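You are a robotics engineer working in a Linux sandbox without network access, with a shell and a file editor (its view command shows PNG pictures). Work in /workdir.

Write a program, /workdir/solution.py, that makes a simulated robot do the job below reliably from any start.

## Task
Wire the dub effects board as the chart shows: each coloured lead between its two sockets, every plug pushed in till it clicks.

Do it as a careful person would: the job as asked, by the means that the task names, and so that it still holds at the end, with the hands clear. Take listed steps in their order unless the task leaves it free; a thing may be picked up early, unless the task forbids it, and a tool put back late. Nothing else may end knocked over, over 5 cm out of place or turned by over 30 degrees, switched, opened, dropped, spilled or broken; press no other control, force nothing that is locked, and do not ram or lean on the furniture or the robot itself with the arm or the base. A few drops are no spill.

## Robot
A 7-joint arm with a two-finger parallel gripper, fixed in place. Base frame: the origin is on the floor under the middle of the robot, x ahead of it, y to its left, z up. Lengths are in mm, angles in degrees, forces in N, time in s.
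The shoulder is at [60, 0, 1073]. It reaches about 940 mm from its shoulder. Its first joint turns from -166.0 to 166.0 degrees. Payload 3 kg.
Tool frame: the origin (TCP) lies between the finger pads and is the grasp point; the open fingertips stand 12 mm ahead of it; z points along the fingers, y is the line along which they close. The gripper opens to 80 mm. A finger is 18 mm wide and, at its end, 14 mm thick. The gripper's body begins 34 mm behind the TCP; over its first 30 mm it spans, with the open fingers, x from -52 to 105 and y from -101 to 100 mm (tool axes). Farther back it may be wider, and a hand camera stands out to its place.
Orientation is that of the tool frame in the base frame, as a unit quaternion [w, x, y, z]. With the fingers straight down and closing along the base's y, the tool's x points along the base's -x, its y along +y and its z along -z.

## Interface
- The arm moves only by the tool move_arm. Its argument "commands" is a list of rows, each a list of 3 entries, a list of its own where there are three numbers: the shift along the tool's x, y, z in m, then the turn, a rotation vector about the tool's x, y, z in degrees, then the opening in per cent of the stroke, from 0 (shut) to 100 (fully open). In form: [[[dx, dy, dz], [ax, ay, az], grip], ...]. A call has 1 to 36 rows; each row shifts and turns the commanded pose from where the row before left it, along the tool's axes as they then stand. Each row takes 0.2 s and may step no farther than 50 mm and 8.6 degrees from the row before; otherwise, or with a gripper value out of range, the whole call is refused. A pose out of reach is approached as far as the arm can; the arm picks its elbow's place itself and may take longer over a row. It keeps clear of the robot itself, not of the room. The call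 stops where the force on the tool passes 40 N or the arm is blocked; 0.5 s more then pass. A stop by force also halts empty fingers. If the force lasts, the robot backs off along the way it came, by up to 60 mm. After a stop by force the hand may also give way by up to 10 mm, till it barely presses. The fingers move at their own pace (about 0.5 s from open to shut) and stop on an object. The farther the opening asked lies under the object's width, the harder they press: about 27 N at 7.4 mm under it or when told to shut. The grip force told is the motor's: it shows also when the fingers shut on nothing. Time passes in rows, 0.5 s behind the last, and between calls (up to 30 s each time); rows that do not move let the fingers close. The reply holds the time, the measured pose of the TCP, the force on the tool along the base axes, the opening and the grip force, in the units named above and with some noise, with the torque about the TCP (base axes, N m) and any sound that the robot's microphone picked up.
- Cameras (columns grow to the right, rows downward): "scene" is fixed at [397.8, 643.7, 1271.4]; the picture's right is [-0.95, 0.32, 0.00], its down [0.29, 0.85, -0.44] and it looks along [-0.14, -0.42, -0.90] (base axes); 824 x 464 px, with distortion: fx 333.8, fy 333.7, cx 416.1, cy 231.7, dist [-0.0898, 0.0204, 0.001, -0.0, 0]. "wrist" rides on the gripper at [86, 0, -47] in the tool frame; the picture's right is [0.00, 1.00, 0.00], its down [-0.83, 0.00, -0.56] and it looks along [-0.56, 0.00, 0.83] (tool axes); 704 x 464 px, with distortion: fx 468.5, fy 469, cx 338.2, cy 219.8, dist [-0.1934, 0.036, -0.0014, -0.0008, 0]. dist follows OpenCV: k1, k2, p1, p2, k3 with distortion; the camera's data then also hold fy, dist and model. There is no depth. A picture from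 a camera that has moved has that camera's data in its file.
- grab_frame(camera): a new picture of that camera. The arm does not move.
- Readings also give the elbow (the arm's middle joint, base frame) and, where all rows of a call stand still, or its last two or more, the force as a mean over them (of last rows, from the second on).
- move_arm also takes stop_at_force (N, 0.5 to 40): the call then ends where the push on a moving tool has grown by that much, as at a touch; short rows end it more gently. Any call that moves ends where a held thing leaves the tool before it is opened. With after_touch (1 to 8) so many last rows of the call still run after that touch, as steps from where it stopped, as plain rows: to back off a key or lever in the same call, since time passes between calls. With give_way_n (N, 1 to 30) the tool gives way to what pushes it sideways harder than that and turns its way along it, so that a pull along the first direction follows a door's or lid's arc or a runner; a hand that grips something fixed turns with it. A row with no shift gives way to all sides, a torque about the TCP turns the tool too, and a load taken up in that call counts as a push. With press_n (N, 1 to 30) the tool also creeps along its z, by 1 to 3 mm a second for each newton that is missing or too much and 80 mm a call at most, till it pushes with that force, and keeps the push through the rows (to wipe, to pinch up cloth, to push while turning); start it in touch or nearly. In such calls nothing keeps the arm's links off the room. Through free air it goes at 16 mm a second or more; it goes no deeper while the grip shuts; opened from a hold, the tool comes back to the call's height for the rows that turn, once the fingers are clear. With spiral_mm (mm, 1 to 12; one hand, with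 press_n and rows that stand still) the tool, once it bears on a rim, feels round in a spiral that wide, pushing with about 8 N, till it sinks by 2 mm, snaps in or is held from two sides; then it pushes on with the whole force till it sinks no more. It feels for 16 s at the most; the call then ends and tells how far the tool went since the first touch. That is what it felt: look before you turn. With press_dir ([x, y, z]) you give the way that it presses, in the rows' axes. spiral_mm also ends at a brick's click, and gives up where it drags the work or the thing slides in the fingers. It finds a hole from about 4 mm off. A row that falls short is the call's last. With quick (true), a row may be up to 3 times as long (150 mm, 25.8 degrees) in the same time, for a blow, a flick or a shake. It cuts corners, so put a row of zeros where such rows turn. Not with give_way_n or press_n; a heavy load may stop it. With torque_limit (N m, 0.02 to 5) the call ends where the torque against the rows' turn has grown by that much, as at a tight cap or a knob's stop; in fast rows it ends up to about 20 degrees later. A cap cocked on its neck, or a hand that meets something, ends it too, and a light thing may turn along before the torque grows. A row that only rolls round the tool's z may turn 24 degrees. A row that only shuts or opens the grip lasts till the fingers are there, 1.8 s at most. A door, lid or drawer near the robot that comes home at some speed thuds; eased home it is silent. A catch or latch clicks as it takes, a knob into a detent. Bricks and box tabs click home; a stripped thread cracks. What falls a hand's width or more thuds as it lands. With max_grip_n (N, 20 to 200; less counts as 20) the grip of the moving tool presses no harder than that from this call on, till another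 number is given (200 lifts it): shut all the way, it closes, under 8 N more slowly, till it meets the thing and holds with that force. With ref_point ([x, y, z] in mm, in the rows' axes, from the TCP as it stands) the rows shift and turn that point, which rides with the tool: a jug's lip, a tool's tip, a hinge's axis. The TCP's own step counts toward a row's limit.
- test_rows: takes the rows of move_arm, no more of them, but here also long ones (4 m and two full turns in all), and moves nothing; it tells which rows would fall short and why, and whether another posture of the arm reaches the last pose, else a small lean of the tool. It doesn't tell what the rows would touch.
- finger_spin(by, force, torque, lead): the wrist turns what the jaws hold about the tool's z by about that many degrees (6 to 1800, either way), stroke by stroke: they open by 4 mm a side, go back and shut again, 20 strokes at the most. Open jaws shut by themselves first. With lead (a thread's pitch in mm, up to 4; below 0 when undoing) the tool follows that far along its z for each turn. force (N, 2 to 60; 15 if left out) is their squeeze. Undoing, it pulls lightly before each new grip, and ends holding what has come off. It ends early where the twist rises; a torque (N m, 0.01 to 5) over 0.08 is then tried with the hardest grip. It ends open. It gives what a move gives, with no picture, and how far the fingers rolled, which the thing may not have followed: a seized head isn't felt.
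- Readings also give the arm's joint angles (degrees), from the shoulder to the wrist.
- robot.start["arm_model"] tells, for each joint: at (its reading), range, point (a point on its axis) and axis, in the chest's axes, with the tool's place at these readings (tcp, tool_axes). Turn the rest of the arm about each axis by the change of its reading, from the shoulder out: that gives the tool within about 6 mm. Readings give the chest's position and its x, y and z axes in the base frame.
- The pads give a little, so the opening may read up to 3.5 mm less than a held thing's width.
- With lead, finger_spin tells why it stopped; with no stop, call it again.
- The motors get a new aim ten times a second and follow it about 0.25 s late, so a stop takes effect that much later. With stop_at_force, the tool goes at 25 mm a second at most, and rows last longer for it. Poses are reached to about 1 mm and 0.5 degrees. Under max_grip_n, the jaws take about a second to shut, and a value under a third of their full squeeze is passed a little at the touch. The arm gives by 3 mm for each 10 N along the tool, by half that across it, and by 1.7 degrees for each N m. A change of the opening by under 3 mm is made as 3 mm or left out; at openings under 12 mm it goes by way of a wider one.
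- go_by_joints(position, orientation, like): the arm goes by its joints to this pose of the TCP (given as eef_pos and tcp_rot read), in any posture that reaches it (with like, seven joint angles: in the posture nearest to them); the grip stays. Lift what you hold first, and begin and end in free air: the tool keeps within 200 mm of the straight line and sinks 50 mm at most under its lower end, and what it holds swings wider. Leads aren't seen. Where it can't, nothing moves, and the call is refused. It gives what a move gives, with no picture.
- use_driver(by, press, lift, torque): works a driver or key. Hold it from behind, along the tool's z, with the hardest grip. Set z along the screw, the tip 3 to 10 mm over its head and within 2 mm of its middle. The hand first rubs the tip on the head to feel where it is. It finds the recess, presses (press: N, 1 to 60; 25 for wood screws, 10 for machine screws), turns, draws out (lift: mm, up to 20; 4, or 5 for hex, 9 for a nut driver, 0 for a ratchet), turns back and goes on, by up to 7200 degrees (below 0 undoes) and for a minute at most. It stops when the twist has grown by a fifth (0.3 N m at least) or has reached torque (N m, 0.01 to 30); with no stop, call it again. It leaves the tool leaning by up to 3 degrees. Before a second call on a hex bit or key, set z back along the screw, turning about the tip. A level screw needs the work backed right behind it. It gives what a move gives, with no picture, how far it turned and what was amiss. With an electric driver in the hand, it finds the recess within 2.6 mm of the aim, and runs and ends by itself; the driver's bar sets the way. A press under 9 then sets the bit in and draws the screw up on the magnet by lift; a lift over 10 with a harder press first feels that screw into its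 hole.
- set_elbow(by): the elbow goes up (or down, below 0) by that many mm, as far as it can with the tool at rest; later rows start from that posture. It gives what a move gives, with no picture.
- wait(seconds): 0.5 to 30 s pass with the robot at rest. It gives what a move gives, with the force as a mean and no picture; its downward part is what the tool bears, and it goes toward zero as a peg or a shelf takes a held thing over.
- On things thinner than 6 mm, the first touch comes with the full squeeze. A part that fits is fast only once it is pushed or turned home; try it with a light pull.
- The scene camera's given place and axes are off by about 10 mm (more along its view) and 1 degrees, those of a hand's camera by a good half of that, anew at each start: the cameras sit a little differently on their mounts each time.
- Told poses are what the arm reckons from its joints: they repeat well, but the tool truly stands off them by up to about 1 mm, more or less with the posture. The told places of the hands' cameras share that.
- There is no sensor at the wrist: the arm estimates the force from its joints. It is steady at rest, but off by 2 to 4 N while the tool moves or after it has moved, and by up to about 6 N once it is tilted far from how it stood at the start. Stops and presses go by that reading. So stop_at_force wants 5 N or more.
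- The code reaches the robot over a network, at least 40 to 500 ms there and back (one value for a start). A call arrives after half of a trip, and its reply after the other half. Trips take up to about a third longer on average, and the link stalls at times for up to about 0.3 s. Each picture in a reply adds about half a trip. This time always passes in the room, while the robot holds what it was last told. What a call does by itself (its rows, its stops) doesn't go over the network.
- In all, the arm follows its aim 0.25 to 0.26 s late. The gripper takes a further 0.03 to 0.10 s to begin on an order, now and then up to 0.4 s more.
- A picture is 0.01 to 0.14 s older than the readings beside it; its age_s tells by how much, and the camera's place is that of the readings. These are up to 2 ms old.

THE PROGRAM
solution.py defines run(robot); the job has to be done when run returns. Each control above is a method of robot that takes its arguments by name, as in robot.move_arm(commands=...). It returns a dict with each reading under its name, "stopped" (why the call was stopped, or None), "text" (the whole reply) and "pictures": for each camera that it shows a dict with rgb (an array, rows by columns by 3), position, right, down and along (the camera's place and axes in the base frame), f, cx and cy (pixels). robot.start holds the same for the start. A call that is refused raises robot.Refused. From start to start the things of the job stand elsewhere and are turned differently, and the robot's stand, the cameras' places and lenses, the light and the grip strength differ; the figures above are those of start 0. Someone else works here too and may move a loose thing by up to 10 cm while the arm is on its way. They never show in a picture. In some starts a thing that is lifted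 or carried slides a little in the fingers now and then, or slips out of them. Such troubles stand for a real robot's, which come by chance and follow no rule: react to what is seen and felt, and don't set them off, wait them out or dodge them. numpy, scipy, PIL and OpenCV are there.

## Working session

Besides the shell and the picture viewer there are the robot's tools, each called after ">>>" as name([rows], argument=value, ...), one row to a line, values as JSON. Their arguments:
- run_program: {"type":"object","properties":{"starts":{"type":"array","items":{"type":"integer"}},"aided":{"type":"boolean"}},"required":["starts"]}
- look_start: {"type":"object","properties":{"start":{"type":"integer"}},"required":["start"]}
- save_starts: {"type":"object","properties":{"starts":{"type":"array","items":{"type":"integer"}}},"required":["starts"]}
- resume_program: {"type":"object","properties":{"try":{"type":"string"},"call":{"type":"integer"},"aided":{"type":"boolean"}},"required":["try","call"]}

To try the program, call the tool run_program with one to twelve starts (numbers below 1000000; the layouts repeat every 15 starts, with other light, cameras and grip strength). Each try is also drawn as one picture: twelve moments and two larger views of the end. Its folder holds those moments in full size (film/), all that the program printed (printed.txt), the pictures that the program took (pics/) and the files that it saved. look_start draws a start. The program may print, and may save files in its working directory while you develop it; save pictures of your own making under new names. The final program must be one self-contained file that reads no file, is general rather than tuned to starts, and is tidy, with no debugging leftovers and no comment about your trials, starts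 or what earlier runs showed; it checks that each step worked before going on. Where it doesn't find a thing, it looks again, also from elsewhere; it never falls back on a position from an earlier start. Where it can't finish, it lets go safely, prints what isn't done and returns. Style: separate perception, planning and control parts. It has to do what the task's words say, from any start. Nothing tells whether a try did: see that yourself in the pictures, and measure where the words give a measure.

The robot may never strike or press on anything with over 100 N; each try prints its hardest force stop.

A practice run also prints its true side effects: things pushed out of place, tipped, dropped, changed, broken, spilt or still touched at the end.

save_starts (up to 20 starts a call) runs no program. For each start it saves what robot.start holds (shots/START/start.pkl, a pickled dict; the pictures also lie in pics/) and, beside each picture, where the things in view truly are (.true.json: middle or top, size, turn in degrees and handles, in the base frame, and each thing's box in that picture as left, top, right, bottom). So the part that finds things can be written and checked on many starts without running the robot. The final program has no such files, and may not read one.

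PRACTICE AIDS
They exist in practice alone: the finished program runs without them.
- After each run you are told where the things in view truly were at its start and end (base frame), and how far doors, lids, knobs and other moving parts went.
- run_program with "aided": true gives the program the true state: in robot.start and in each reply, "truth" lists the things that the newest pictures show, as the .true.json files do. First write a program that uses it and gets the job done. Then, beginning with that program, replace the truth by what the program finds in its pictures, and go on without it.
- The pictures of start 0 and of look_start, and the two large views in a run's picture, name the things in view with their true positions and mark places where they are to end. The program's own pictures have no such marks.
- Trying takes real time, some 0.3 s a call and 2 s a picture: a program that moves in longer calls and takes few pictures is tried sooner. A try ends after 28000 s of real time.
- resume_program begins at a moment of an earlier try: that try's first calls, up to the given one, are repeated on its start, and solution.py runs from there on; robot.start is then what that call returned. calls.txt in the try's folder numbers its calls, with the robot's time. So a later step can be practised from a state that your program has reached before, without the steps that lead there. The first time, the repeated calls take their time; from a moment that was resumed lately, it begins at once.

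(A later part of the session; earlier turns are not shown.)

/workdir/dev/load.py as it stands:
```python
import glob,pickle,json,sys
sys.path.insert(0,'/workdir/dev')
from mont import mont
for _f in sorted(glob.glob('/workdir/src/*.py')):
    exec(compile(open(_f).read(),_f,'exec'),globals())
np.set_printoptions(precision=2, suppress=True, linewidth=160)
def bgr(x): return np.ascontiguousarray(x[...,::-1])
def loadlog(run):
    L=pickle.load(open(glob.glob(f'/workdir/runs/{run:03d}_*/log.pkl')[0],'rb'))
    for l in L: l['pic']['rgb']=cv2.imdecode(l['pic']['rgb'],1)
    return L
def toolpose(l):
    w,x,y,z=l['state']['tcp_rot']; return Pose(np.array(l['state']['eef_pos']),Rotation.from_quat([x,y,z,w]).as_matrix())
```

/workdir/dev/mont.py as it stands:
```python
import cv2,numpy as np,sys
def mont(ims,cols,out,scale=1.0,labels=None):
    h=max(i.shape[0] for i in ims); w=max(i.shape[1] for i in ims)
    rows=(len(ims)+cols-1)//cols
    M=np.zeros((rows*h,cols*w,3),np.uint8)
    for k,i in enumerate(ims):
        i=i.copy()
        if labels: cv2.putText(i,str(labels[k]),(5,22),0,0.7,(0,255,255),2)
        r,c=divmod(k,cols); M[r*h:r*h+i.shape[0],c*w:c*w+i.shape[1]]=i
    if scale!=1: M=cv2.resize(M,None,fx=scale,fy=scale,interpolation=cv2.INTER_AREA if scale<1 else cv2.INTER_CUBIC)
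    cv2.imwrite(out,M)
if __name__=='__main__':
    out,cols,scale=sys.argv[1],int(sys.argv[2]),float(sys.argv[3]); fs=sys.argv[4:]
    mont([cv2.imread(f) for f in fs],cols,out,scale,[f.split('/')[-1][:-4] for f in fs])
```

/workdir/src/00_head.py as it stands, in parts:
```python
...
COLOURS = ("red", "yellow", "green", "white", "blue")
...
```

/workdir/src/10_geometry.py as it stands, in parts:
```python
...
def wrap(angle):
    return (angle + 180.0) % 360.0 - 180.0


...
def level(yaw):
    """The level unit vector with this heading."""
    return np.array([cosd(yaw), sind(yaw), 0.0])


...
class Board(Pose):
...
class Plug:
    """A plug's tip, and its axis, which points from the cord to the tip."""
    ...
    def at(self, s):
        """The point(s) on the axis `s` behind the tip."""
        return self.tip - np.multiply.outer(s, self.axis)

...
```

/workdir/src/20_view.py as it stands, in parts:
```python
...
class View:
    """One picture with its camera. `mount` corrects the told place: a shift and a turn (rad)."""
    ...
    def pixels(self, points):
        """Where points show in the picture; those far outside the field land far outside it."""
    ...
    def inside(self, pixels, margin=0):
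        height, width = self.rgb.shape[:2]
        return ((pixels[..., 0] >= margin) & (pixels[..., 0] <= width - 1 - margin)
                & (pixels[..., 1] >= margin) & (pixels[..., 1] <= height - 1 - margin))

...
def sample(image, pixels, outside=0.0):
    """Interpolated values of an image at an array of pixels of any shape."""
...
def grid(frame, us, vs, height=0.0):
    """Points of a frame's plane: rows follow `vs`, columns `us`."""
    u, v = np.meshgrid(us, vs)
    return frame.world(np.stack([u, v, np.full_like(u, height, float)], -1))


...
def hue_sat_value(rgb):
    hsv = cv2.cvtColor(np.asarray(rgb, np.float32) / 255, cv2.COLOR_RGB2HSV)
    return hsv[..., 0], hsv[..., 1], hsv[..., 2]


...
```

View /workdir/tmp/a.png

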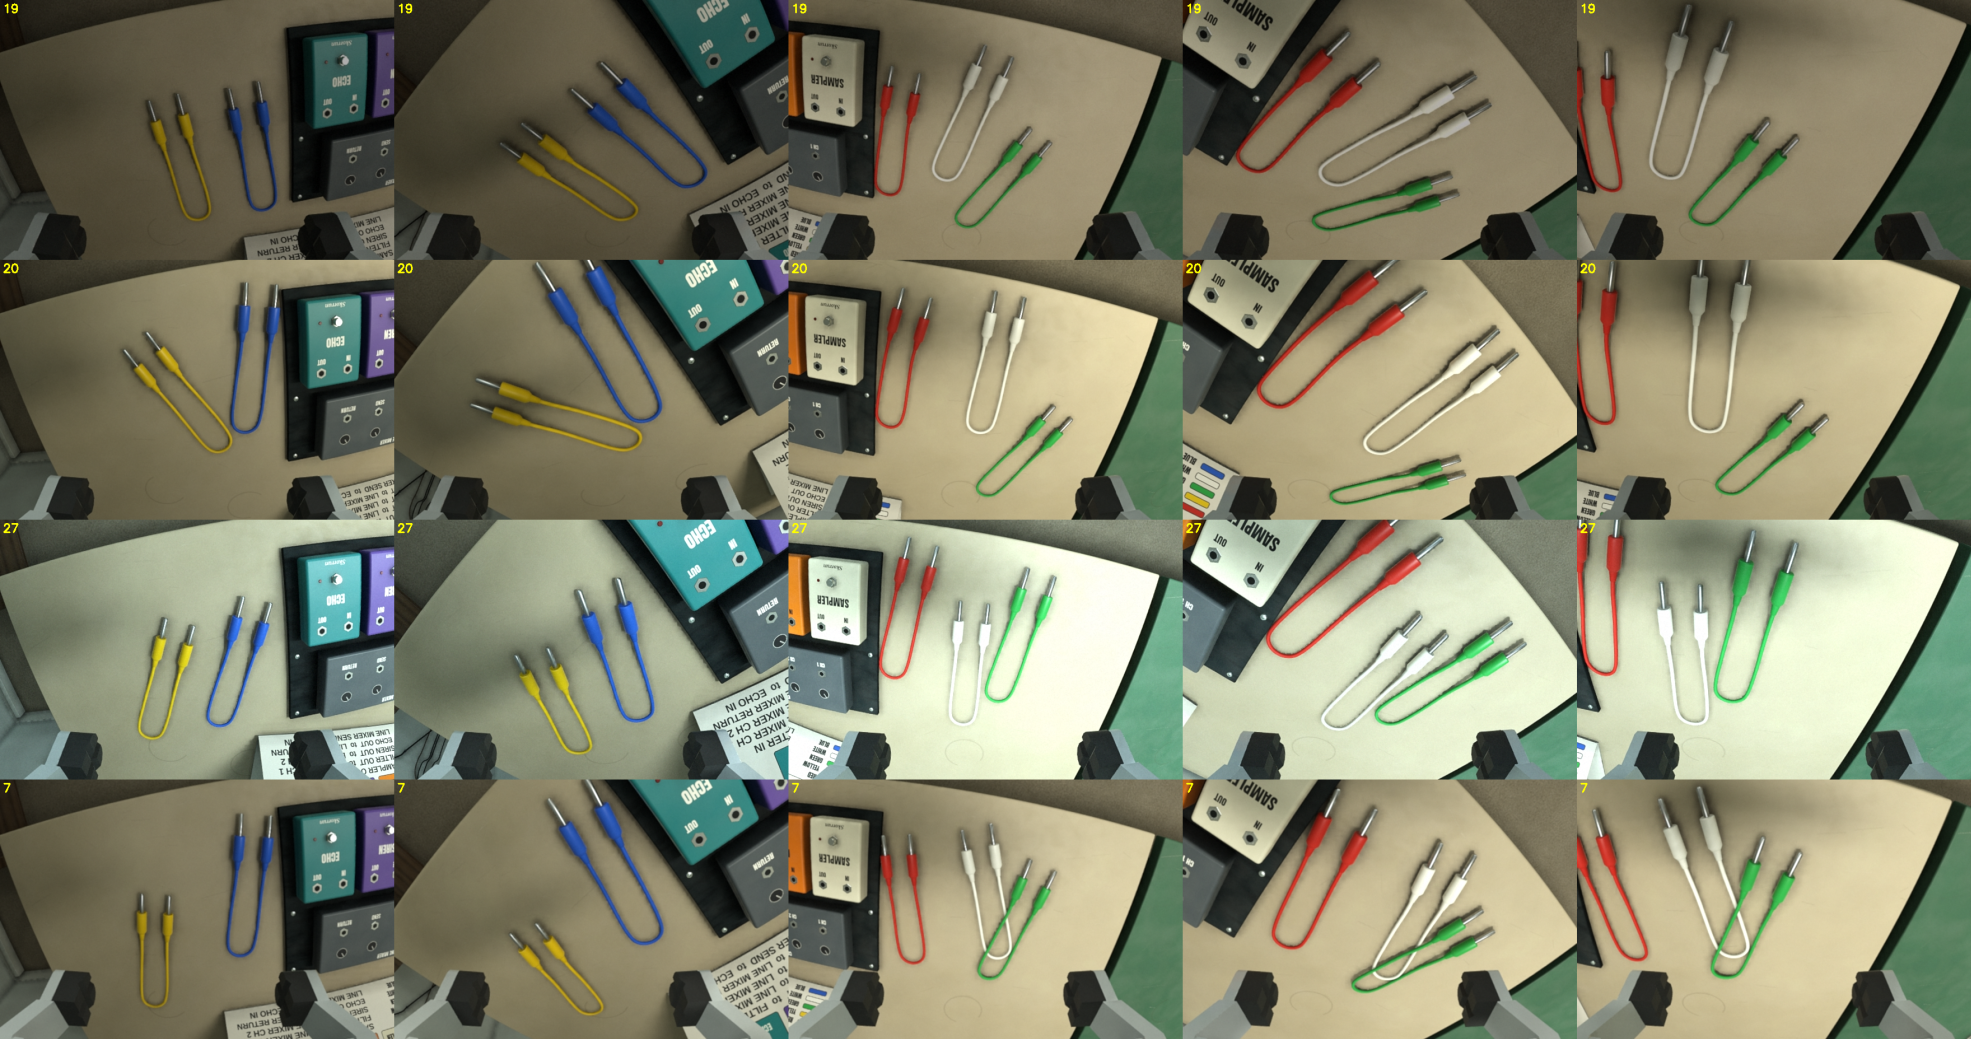

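```bash
cd /workdir && cat >> dev/load.py <<'EOF'
def logof(run,s):
    L=pickle.load(open(f'/workdir/runs/{run:03d}_start{s}/log.pkl','rb'))
    for l in L: l['pic']['rgb']=cv2.imdecode(l['pic']['rgb'],1)
    return L
def flat_truth(truth,colour):
    """initial plugs: direction away from the lead's centre"""
    lead=[t for t in truth if t['name']==colour+' patch lead']
    out=[]
    for t in truth:
        if t['name']==colour+' plug' and lead:
            a=level(t['yaw']); c=np.array(t['centre'])
            if a@(c-np.array(lead[0]['centre']))<0: a=-a
            out.append(Plug(c+39*a,a))
    return out
S8=(19,20,27,33,7,10,8,2,21,14)
EOF
cat > tmp/t7.py <<'EOF'
exec(open('/workdir/dev/load.py').read())
cal=pickle.load(open('tmp/cal8.pkl','rb')); crops=[]
for s in S8:
    L=logof(8,s); at,yaw,m=cal[s]; b=Board(at,yaw)
    st={c:[] for c in COLOURS+('table',)}
    for l in L:
        if l['tag']!='leads': continue
        v=View(l['pic'],m); H=np.dstack(hue_sat_value(cv2.GaussianBlur(v.rgb,(0,0),1)))
        for c in COLOURS:
            for k,p in enumerate(flat_truth(l['truth'],c)):
                px=v.pixels(p.at(np.arange(36,58,3.)))
                if v.inside(px,20).all() and px[:,1].max()<330:
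                    x=sample(H,px); st[c].append(np.median(x,0))
                    if c=='white' and k==0:
                        x,y=px[3].astype(int); crops.append((s,cv2.getRectSubPix(bgr(v.rgb),(130,130),(float(x),float(y)))))
                        st['table'].append(sample(H,v.pixels(p.tip+p.axis*15)[None])[0])
    print(s,' | '.join(f"{c[0]} h{wrap(np.array(x)[:,0]-0).min():.0f}..{wrap(np.array(x)[:,0]).max():.0f} s{np.array(x)[:,1].min():.2f}..{np.array(x)[:,1].max():.2f} v{np.array(x)[:,2].min():.2f}..{np.array(x)[:,2].max():.2f}" for c,x in st.items() if x))
mont([c for s,c in crops],7,'tmp/a.png',2,[s for s,c in crops])
EOF
python3 tmp/t7.py
```

```text
19 r h8..23 s0.53..0.72 v0.41..0.53 | y h46..48 s0.64..0.80 v0.32..0.40 | g h94..103 s0.46..0.53 v0.44..0.53 | w h42..49 s0.15..0.24 v0.38..0.58 | b h132..147 s0.47..0.50 v0.30..0.35 | t h42..44 s0.25..0.27 v0.53..0.60
20 r h17..22 s0.51..0.59 v0.41..0.60 | y h48..50 s0.58..0.81 v0.39..0.54 | g h106..111 s0.49..0.54 v0.52..0.73 | w h48..62 s0.15..0.25 v0.37..0.84 | b h-140..138 s0.44..0.46 v0.43..0.52 | t h45..46 s0.24..0.27 v0.59..0.86
27 r h17..39 s0.31..0.49 v0.54..0.65 | y h57..64 s0.43..0.72 v0.55..0.71 | g h108..133 s0.36..0.51 v0.59..0.89 | w h75..81 s0.06..0.12 v0.78..0.93 | b h-166..153 s0.42..0.50 v0.60..0.72 | t h77..77 s0.11..0.13 v0.92..1.00
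33 r h8..26 s0.43..0.58 v0.65..0.76 | y h56..63 s0.48..0.70 v0.46..0.61 | g h112..133 s0.38..0.58 v0.60..0.83 | w h83..126 s0.06..0.10 v0.72..0.93 | b h-161..165 s0.42..0.44 v0.51..0.64 | t h76..84 s0.11..0.12 v0.79..0.84
7 r h6..25 s0.49..0.72 v0.50..0.71 | y h47..49 s0.62..0.80 v0.44..0.65 | g h89..121 s0.41..0.55 v0.47..0.74 | w h51..58 s0.17..0.21 v0.54..0.83 | b h-171..135 s0.45..0.48 v0.42..0.53 | t h46..48 s0.23..0.26 v0.58..0.85
10 r h7..23 s0.51..0.66 v0.57..0.72 | y h50..50 s0.62..0.77 v0.53..0.65 | g h86..124 s0.35..0.56 v0.47..0.70 | w h56..60 s0.15..0.18 v0.65..0.83 | b h-179..139 s0.48..0.51 v0.45..0.54 | t h49..66 s0.25..0.28 v0.49..0.72
8 r h8..23 s0.51..0.65 v0.63..0.78 | y h48..50 s0.60..0.80 v0.47..0.63 | g h90..107 s0.46..0.49 v0.63..0.76 | w h44..50 s0.17..0.25 v0.65..0.86 | b h-156..171 s0.43..0.48 v0.49..0.56 | t h45..47 s0.27..0.27 v0.74..0.83
2 r h19..27 s0.54..0.60 v0.43..0.60 | y h48..49 s0.57..0.88 v0.44..0.62 | g h116..121 s0.53..0.60 v0.64..0.65 | w h53..56 s0.17..0.28 v0.46..0.68 | b h-178..169 s0.47..0.50 v0.36..0.43 | t h48..49 s0.28..0.29 v0.69..0.71
21 r h14..26 s0.50..0.56 v0.43..0.63 | y h51..51 s0.58..0.75 v0.51..0.62 | g h93..114 s0.43..0.51 v0.52..0.65 | w h51..62 s0.12..0.21 v0.54..0.69 | b h-148..139 s0.37..0.73 v0.50..0.63 | t h51..53 s0.22..0.23 v0.67..0.73
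14 r h6..23 s0.49..0.69 v0.51..0.68 | y h53..55 s0.47..0.76 v0.33..0.47 | g h93..126 s0.36..0.54 v0.49..0.67 | w h66..84 s0.09..0.15 v0.53..0.75 | b h-175..144 s0.40..0.42 v0.38..0.46 | t h58..66 s0.14..0.15 v0.48..0.63
```

View /workdir/tmp/a.png

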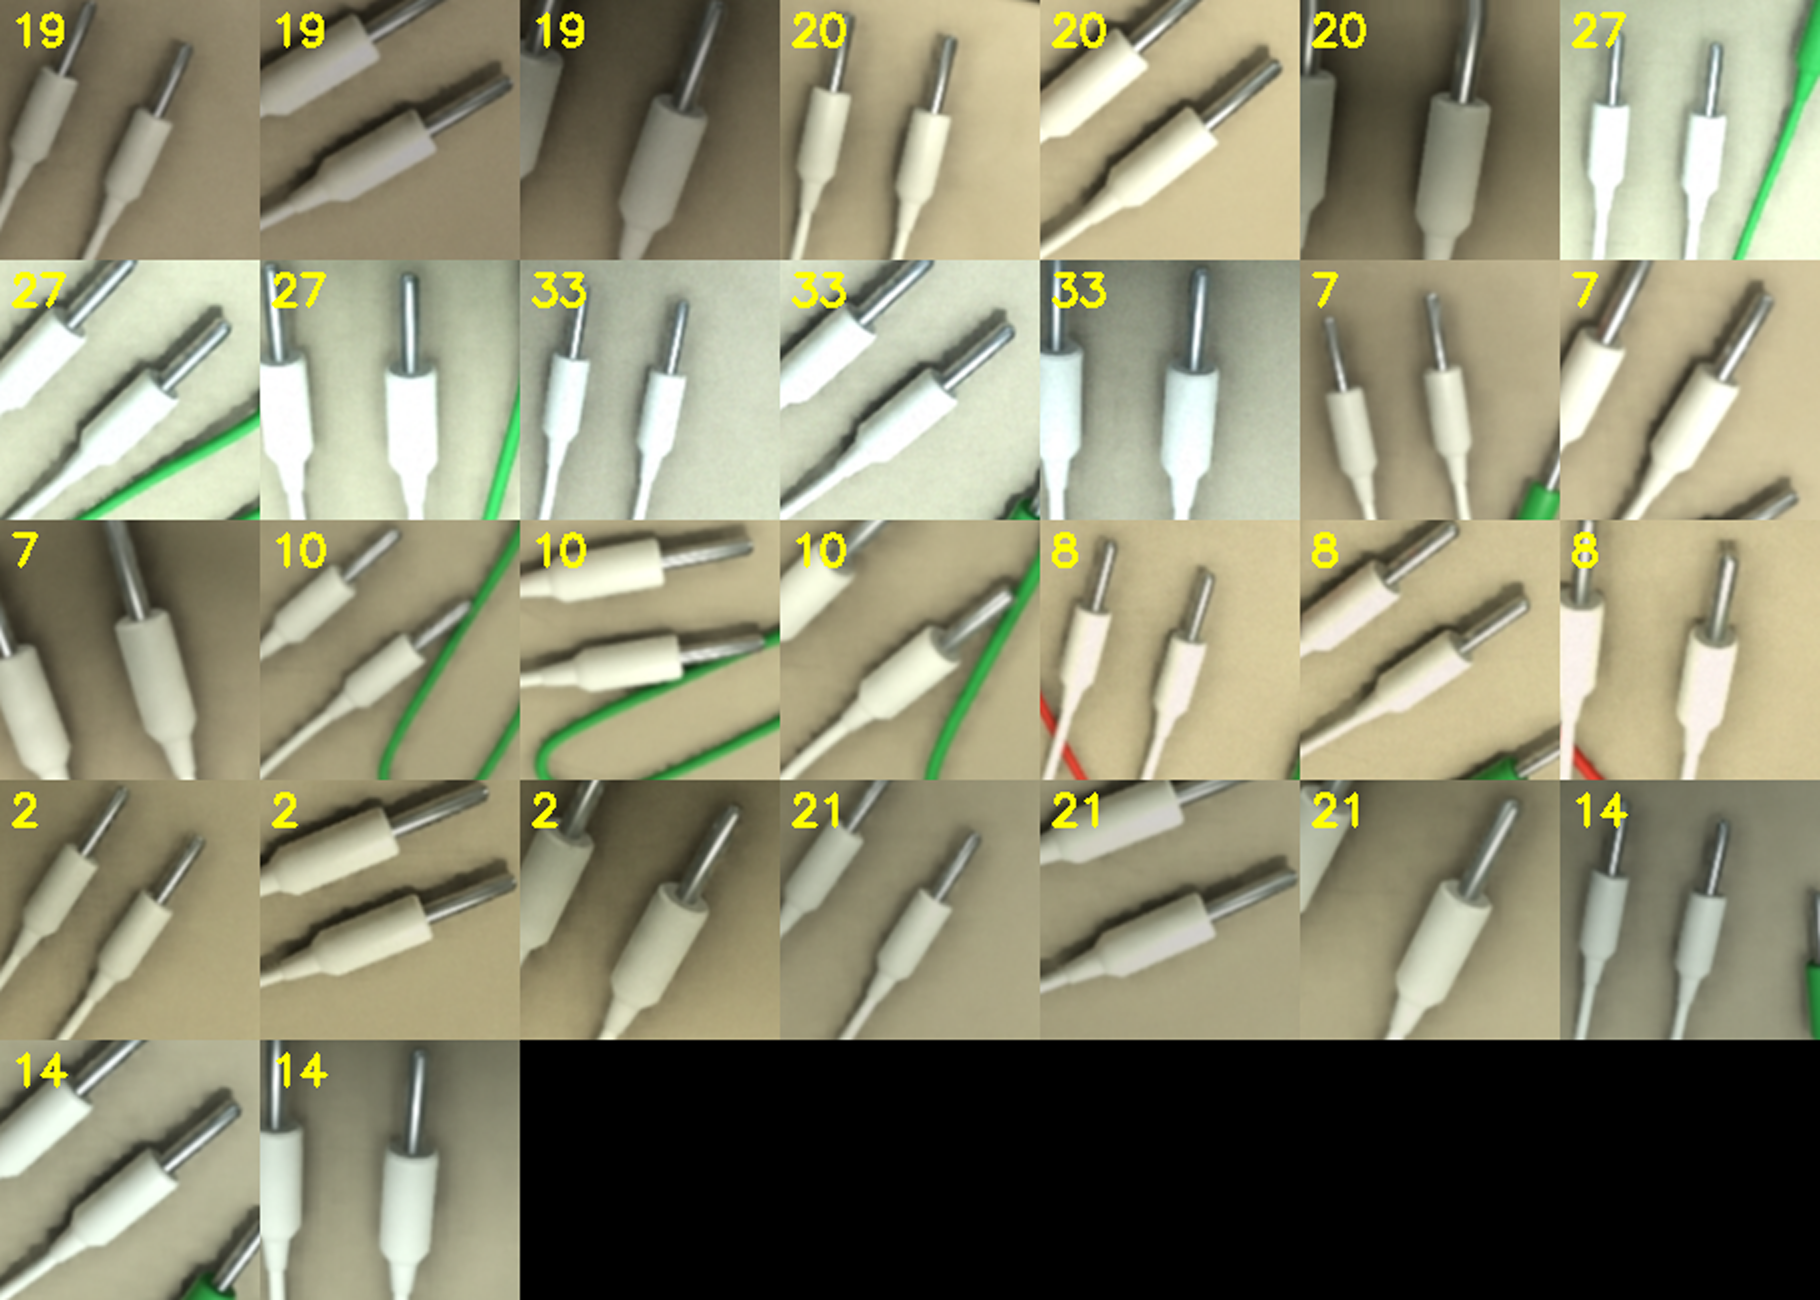

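```bash
cd /workdir && python3 - <<'EOF'
s=open('dev/load.py').read()
s=s.replace("""            a=level(t['yaw']); c=np.array(t['centre'])
            if a@(c-np.array(lead[0]['centre']))<0: a=-a
""","""            c=np.array(t['centre']); a=max((level(t['yaw']+k*90) for k in range(4)),key=lambda a:a@(c-np.array(lead[0]['centre'])))
""")
open('dev/load.py','w').write(s)
EOF
python3 tmp/t7.py; cat > tmp/t8.py <<'EOF'
exec(open('/workdir/dev/load.py').read())
cal=pickle.load(open('tmp/cal8.pkl','rb'))
for s in S8:
    L=logof(8,s); at,yaw,m=cal[s]; b=Board(at,yaw); o=''
    for name,u,vv,h in [('samp',-138,-40,0),('filt',-46,-40,0),('sir',46,-40,0),('echo',138,-40,0),('mix',28,100,0),('plate',-186,0,-30),('tab',400,-20,-40)]:
        x=[]
        for l in L:
            v=View(l['pic'],m); px=v.pixels(grid(b,u+np.arange(-4,5,2.),vv+np.arange(-10,11,2.),h))
            if v.inside(px,5).all() and px[...,1].max()<330: x.append(np.median(sample(np.dstack(hue_sat_value(v.rgb)),px).reshape(-1,3),0))
        x=np.array(x); o+=f"{name} h{np.median(x[:,0]):.0f} s{x[:,1].min():.2f}..{x[:,1].max():.2f} v{x[:,2].min():.2f}..{x[:,2].max():.2f}| "
    print(s,o)
EOF
python3 tmp/t8.py; python3 - <<'EOF'
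exec(open('/workdir/dev/load.py').read())
for r in (5,6):
    L=pickle.load(open(f'runs/00{r}_start0/log.pkl','rb'))
    ims=[bgr(l['reply']['pictures'][l['cam']]['rgb'])[:, :704] for l in L]
    print(r,len(ims))
    if r==5: A=ims[0:1]+ims[4:5]+ims[9:14]
    else: A+=ims[:1]+ims[4:8]+ims[-4:]
mont(A,4,'tmp/a.png',0.68)
EOF
```

```text
19 r h4..5 s0.80..0.82 v0.51..0.61 | y h48..49 s0.88..0.91 v0.47..0.53 | g h128..129 s0.67..0.71 v0.48..0.52 | w h51..58 s0.11..0.12 v0.49..0.68 | b h-139..-139 s0.73..0.78 v0.40..0.47 | t h43..45 s0.26..0.30 v0.33..0.56
20 r h5..5 s0.78..0.81 v0.55..0.71 | y h49..49 s0.74..0.84 v0.55..0.78 | g h128..128 s0.67..0.71 v0.59..0.69 | w h55..70 s0.11..0.15 v0.47..0.92 | b h-139..-139 s0.70..0.71 v0.61..0.67 | t h0..47 s0.00..0.26 v0.00..0.85
27 r h3..4 s0.69..0.72 v0.71..0.79 | y h56..56 s0.85..0.86 v0.72..0.89 | g h134..136 s0.62..0.71 v0.66..0.93 | w h13..180 s0.00..0.01 v1.00..1.00 | b h-141..-140 s0.78..0.79 v0.84..0.91 | t h77..80 s0.13..0.16 v0.56..0.95
33 r h3..3 s0.72..0.75 v0.81..0.89 | y h55..56 s0.84..0.85 v0.58..0.78 | g h136..138 s0.67..0.71 v0.75..0.87 | w h170..180 s0.01..0.06 v1.00..1.00 | b h-139..-139 s0.78..0.80 v0.78..0.87 | t h74..84 s0.11..0.14 v0.46..0.90
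7 r h4..5 s0.74..0.78 v0.67..0.79 | y h49..50 s0.89..0.90 v0.64..0.81 | g h128..129 s0.63..0.67 v0.62..0.75 | w h60..67 s0.06..0.11 v0.77..1.00 | b h-139..-139 s0.72..0.76 v0.54..0.71 | t h0..46 s0.00..0.25 v0.00..0.82
10 r h5..5 s0.73..0.80 v0.70..0.85 | y h50..51 s0.80..0.84 v0.70..0.85 | g h128..129 s0.59..0.66 v0.60..0.68 | w h65..68 s0.10..0.11 v0.86..0.98 | b h-141..-140 s0.76..0.76 v0.59..0.64 | t h64..105 s0.25..0.42 v0.60..0.70
8 r h6..6 s0.67..0.77 v0.86..0.89 | y h49..49 s0.69..0.82 v0.62..0.90 | g h128..128 s0.67..0.69 v0.71..0.74 | w h27..54 s0.06..0.13 v0.91..0.98 | b h-141..-140 s0.66..0.70 v0.64..0.66 | t h46..46 s0.27..0.27 v0.80..0.82
2 r h6..6 s0.80..0.82 v0.53..0.73 | y h50..50 s0.90..0.92 v0.66..0.68 | g h126..126 s0.68..0.70 v0.57..0.59 | w h60..65 s0.14..0.17 v0.65..0.79 | b h-141..-140 s0.72..0.74 v0.47..0.53 | t h48..50 s0.28..0.33 v0.40..0.68
21 r h5..5 s0.74..0.80 v0.62..0.77 | y h51..51 s0.72..0.80 v0.70..0.85 | g h130..130 s0.69..0.70 v0.59..0.67 | w h70..76 s0.10..0.11 v0.73..0.87 | b h-141..-140 s0.70..0.73 v0.66..0.67 | t h51..54 s0.23..0.25 v0.50..0.66
14 r h4..4 s0.76..0.78 v0.66..0.78 | y h52..52 s0.67..0.83 v0.47..0.69 | g h132..133 s0.66..0.71 v0.59..0.72 | w h105..112 s0.06..0.06 v0.75..0.92 | b h-139..-139 s0.69..0.76 v0.56..0.59 | t h59..63 s0.16..0.21 v0.37..0.71
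19 samp h49 s0.16..0.20 v0.48..0.61| filt h25 s0.57..0.74 v0.58..0.64| sir h260 s0.09..0.11 v0.33..0.40| echo h134 s0.11..0.24 v0.29..0.47| mix h139 s0.06..0.08 v0.19..0.24| plate h50 s0.12..0.18 v0.09..0.71| tab h46 s0.32..0.32 v0.22..0.28| 
20 samp h57 s0.15..0.20 v0.56..0.94| filt h25 s0.55..0.76 v0.82..0.97| sir h257 s0.09..0.11 v0.45..0.56| echo h139 s0.14..0.26 v0.36..0.69| mix h140 s0.07..0.09 v0.27..0.36| plate h60 s0.12..0.17 v0.14..1.00| tab h49 s0.84..0.89 v0.54..0.65| 
27 samp h141 s0.02..0.10 v0.78..0.97| filt h30 s0.35..0.67 v0.87..0.99| sir h216 s0.18..0.24 v0.59..0.66| echo h174 s0.18..0.37 v0.47..0.91| mix h190 s0.19..0.22 v0.35..0.51| plate h158 s0.00..0.20 v0.20..1.00| tab h79 s0.17..0.19 v0.43..0.63| 
33 samp h138 s0.02..0.08 v0.71..0.96| filt h26 s0.43..0.66 v0.89..0.96| sir h222 s0.22..0.29 v0.61..0.75| echo h181 s0.21..0.34 v0.43..0.85| mix h197 s0.23..0.24 v0.37..0.44| plate h133 s0.00..0.21 v0.17..1.00| tab h76 s0.14..0.15 v0.49..0.58| 
7 samp h56 s0.14..0.18 v0.60..0.81| filt h25 s0.55..0.73 v0.76..0.83| sir h238 s0.06..0.09 v0.50..0.74| echo h137 s0.14..0.19 v0.45..0.68| mix h151 s0.07..0.09 v0.28..0.32| plate h61 s0.10..0.16 v0.14..1.00| tab h48 s0.27..0.28 v0.40..0.41| 
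10 samp h59 s0.15..0.18 v0.50..0.90| filt h26 s0.59..0.74 v0.80..0.98| sir h232 s0.08..0.10 v0.54..0.65| echo h141 s0.16..0.23 v0.52..0.75| mix h150 s0.09..0.11 v0.29..0.37| plate h61 s0.12..0.16 v0.11..0.96| tab h52 s0.26..0.27 v0.46..0.56| 
8 samp h53 s0.16..0.21 v0.56..0.87| filt h27 s0.55..0.74 v0.80..0.87| sir h252 s0.11..0.13 v0.44..0.58| echo h132 s0.15..0.22 v0.38..0.71| mix h121 s0.09..0.09 v0.29..0.34| plate h53 s0.14..0.20 v0.15..0.94| tab h50 s0.30..0.32 v0.38..0.53| 
2 samp h57 s0.18..0.23 v0.57..0.80| filt h26 s0.57..0.74 v0.67..0.79| sir h206 s0.13..0.15 v0.33..0.46| echo h127 s0.17..0.29 v0.29..0.54| mix h116 s0.09..0.11 v0.21..0.30| plate h57 s0.16..0.20 v0.12..0.91| tab h50 s0.32..0.34 v0.34..0.45| 
21 samp h62 s0.14..0.17 v0.52..0.80| filt h27 s0.55..0.75 v0.76..0.84| sir h237 s0.09..0.10 v0.51..0.53| echo h144 s0.17..0.24 v0.43..0.70| mix h156 s0.11..0.12 v0.30..0.34| plate h63 s0.11..0.16 v0.11..0.98| tab h53 s0.26..0.27 v0.46..0.55| 
14 samp h83 s0.10..0.14 v0.54..0.78| filt h26 s0.49..0.72 v0.69..0.73| sir h223 s0.11..0.16 v0.40..0.51| echo h162 s0.18..0.28 v0.31..0.59| mix h184 s0.15..0.16 v0.24..0.31| plate h94 s0.10..0.16 v0.11..0.87| tab h60 s0.20..0.22 v0.34..0.42| 
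5 14
6 14
```

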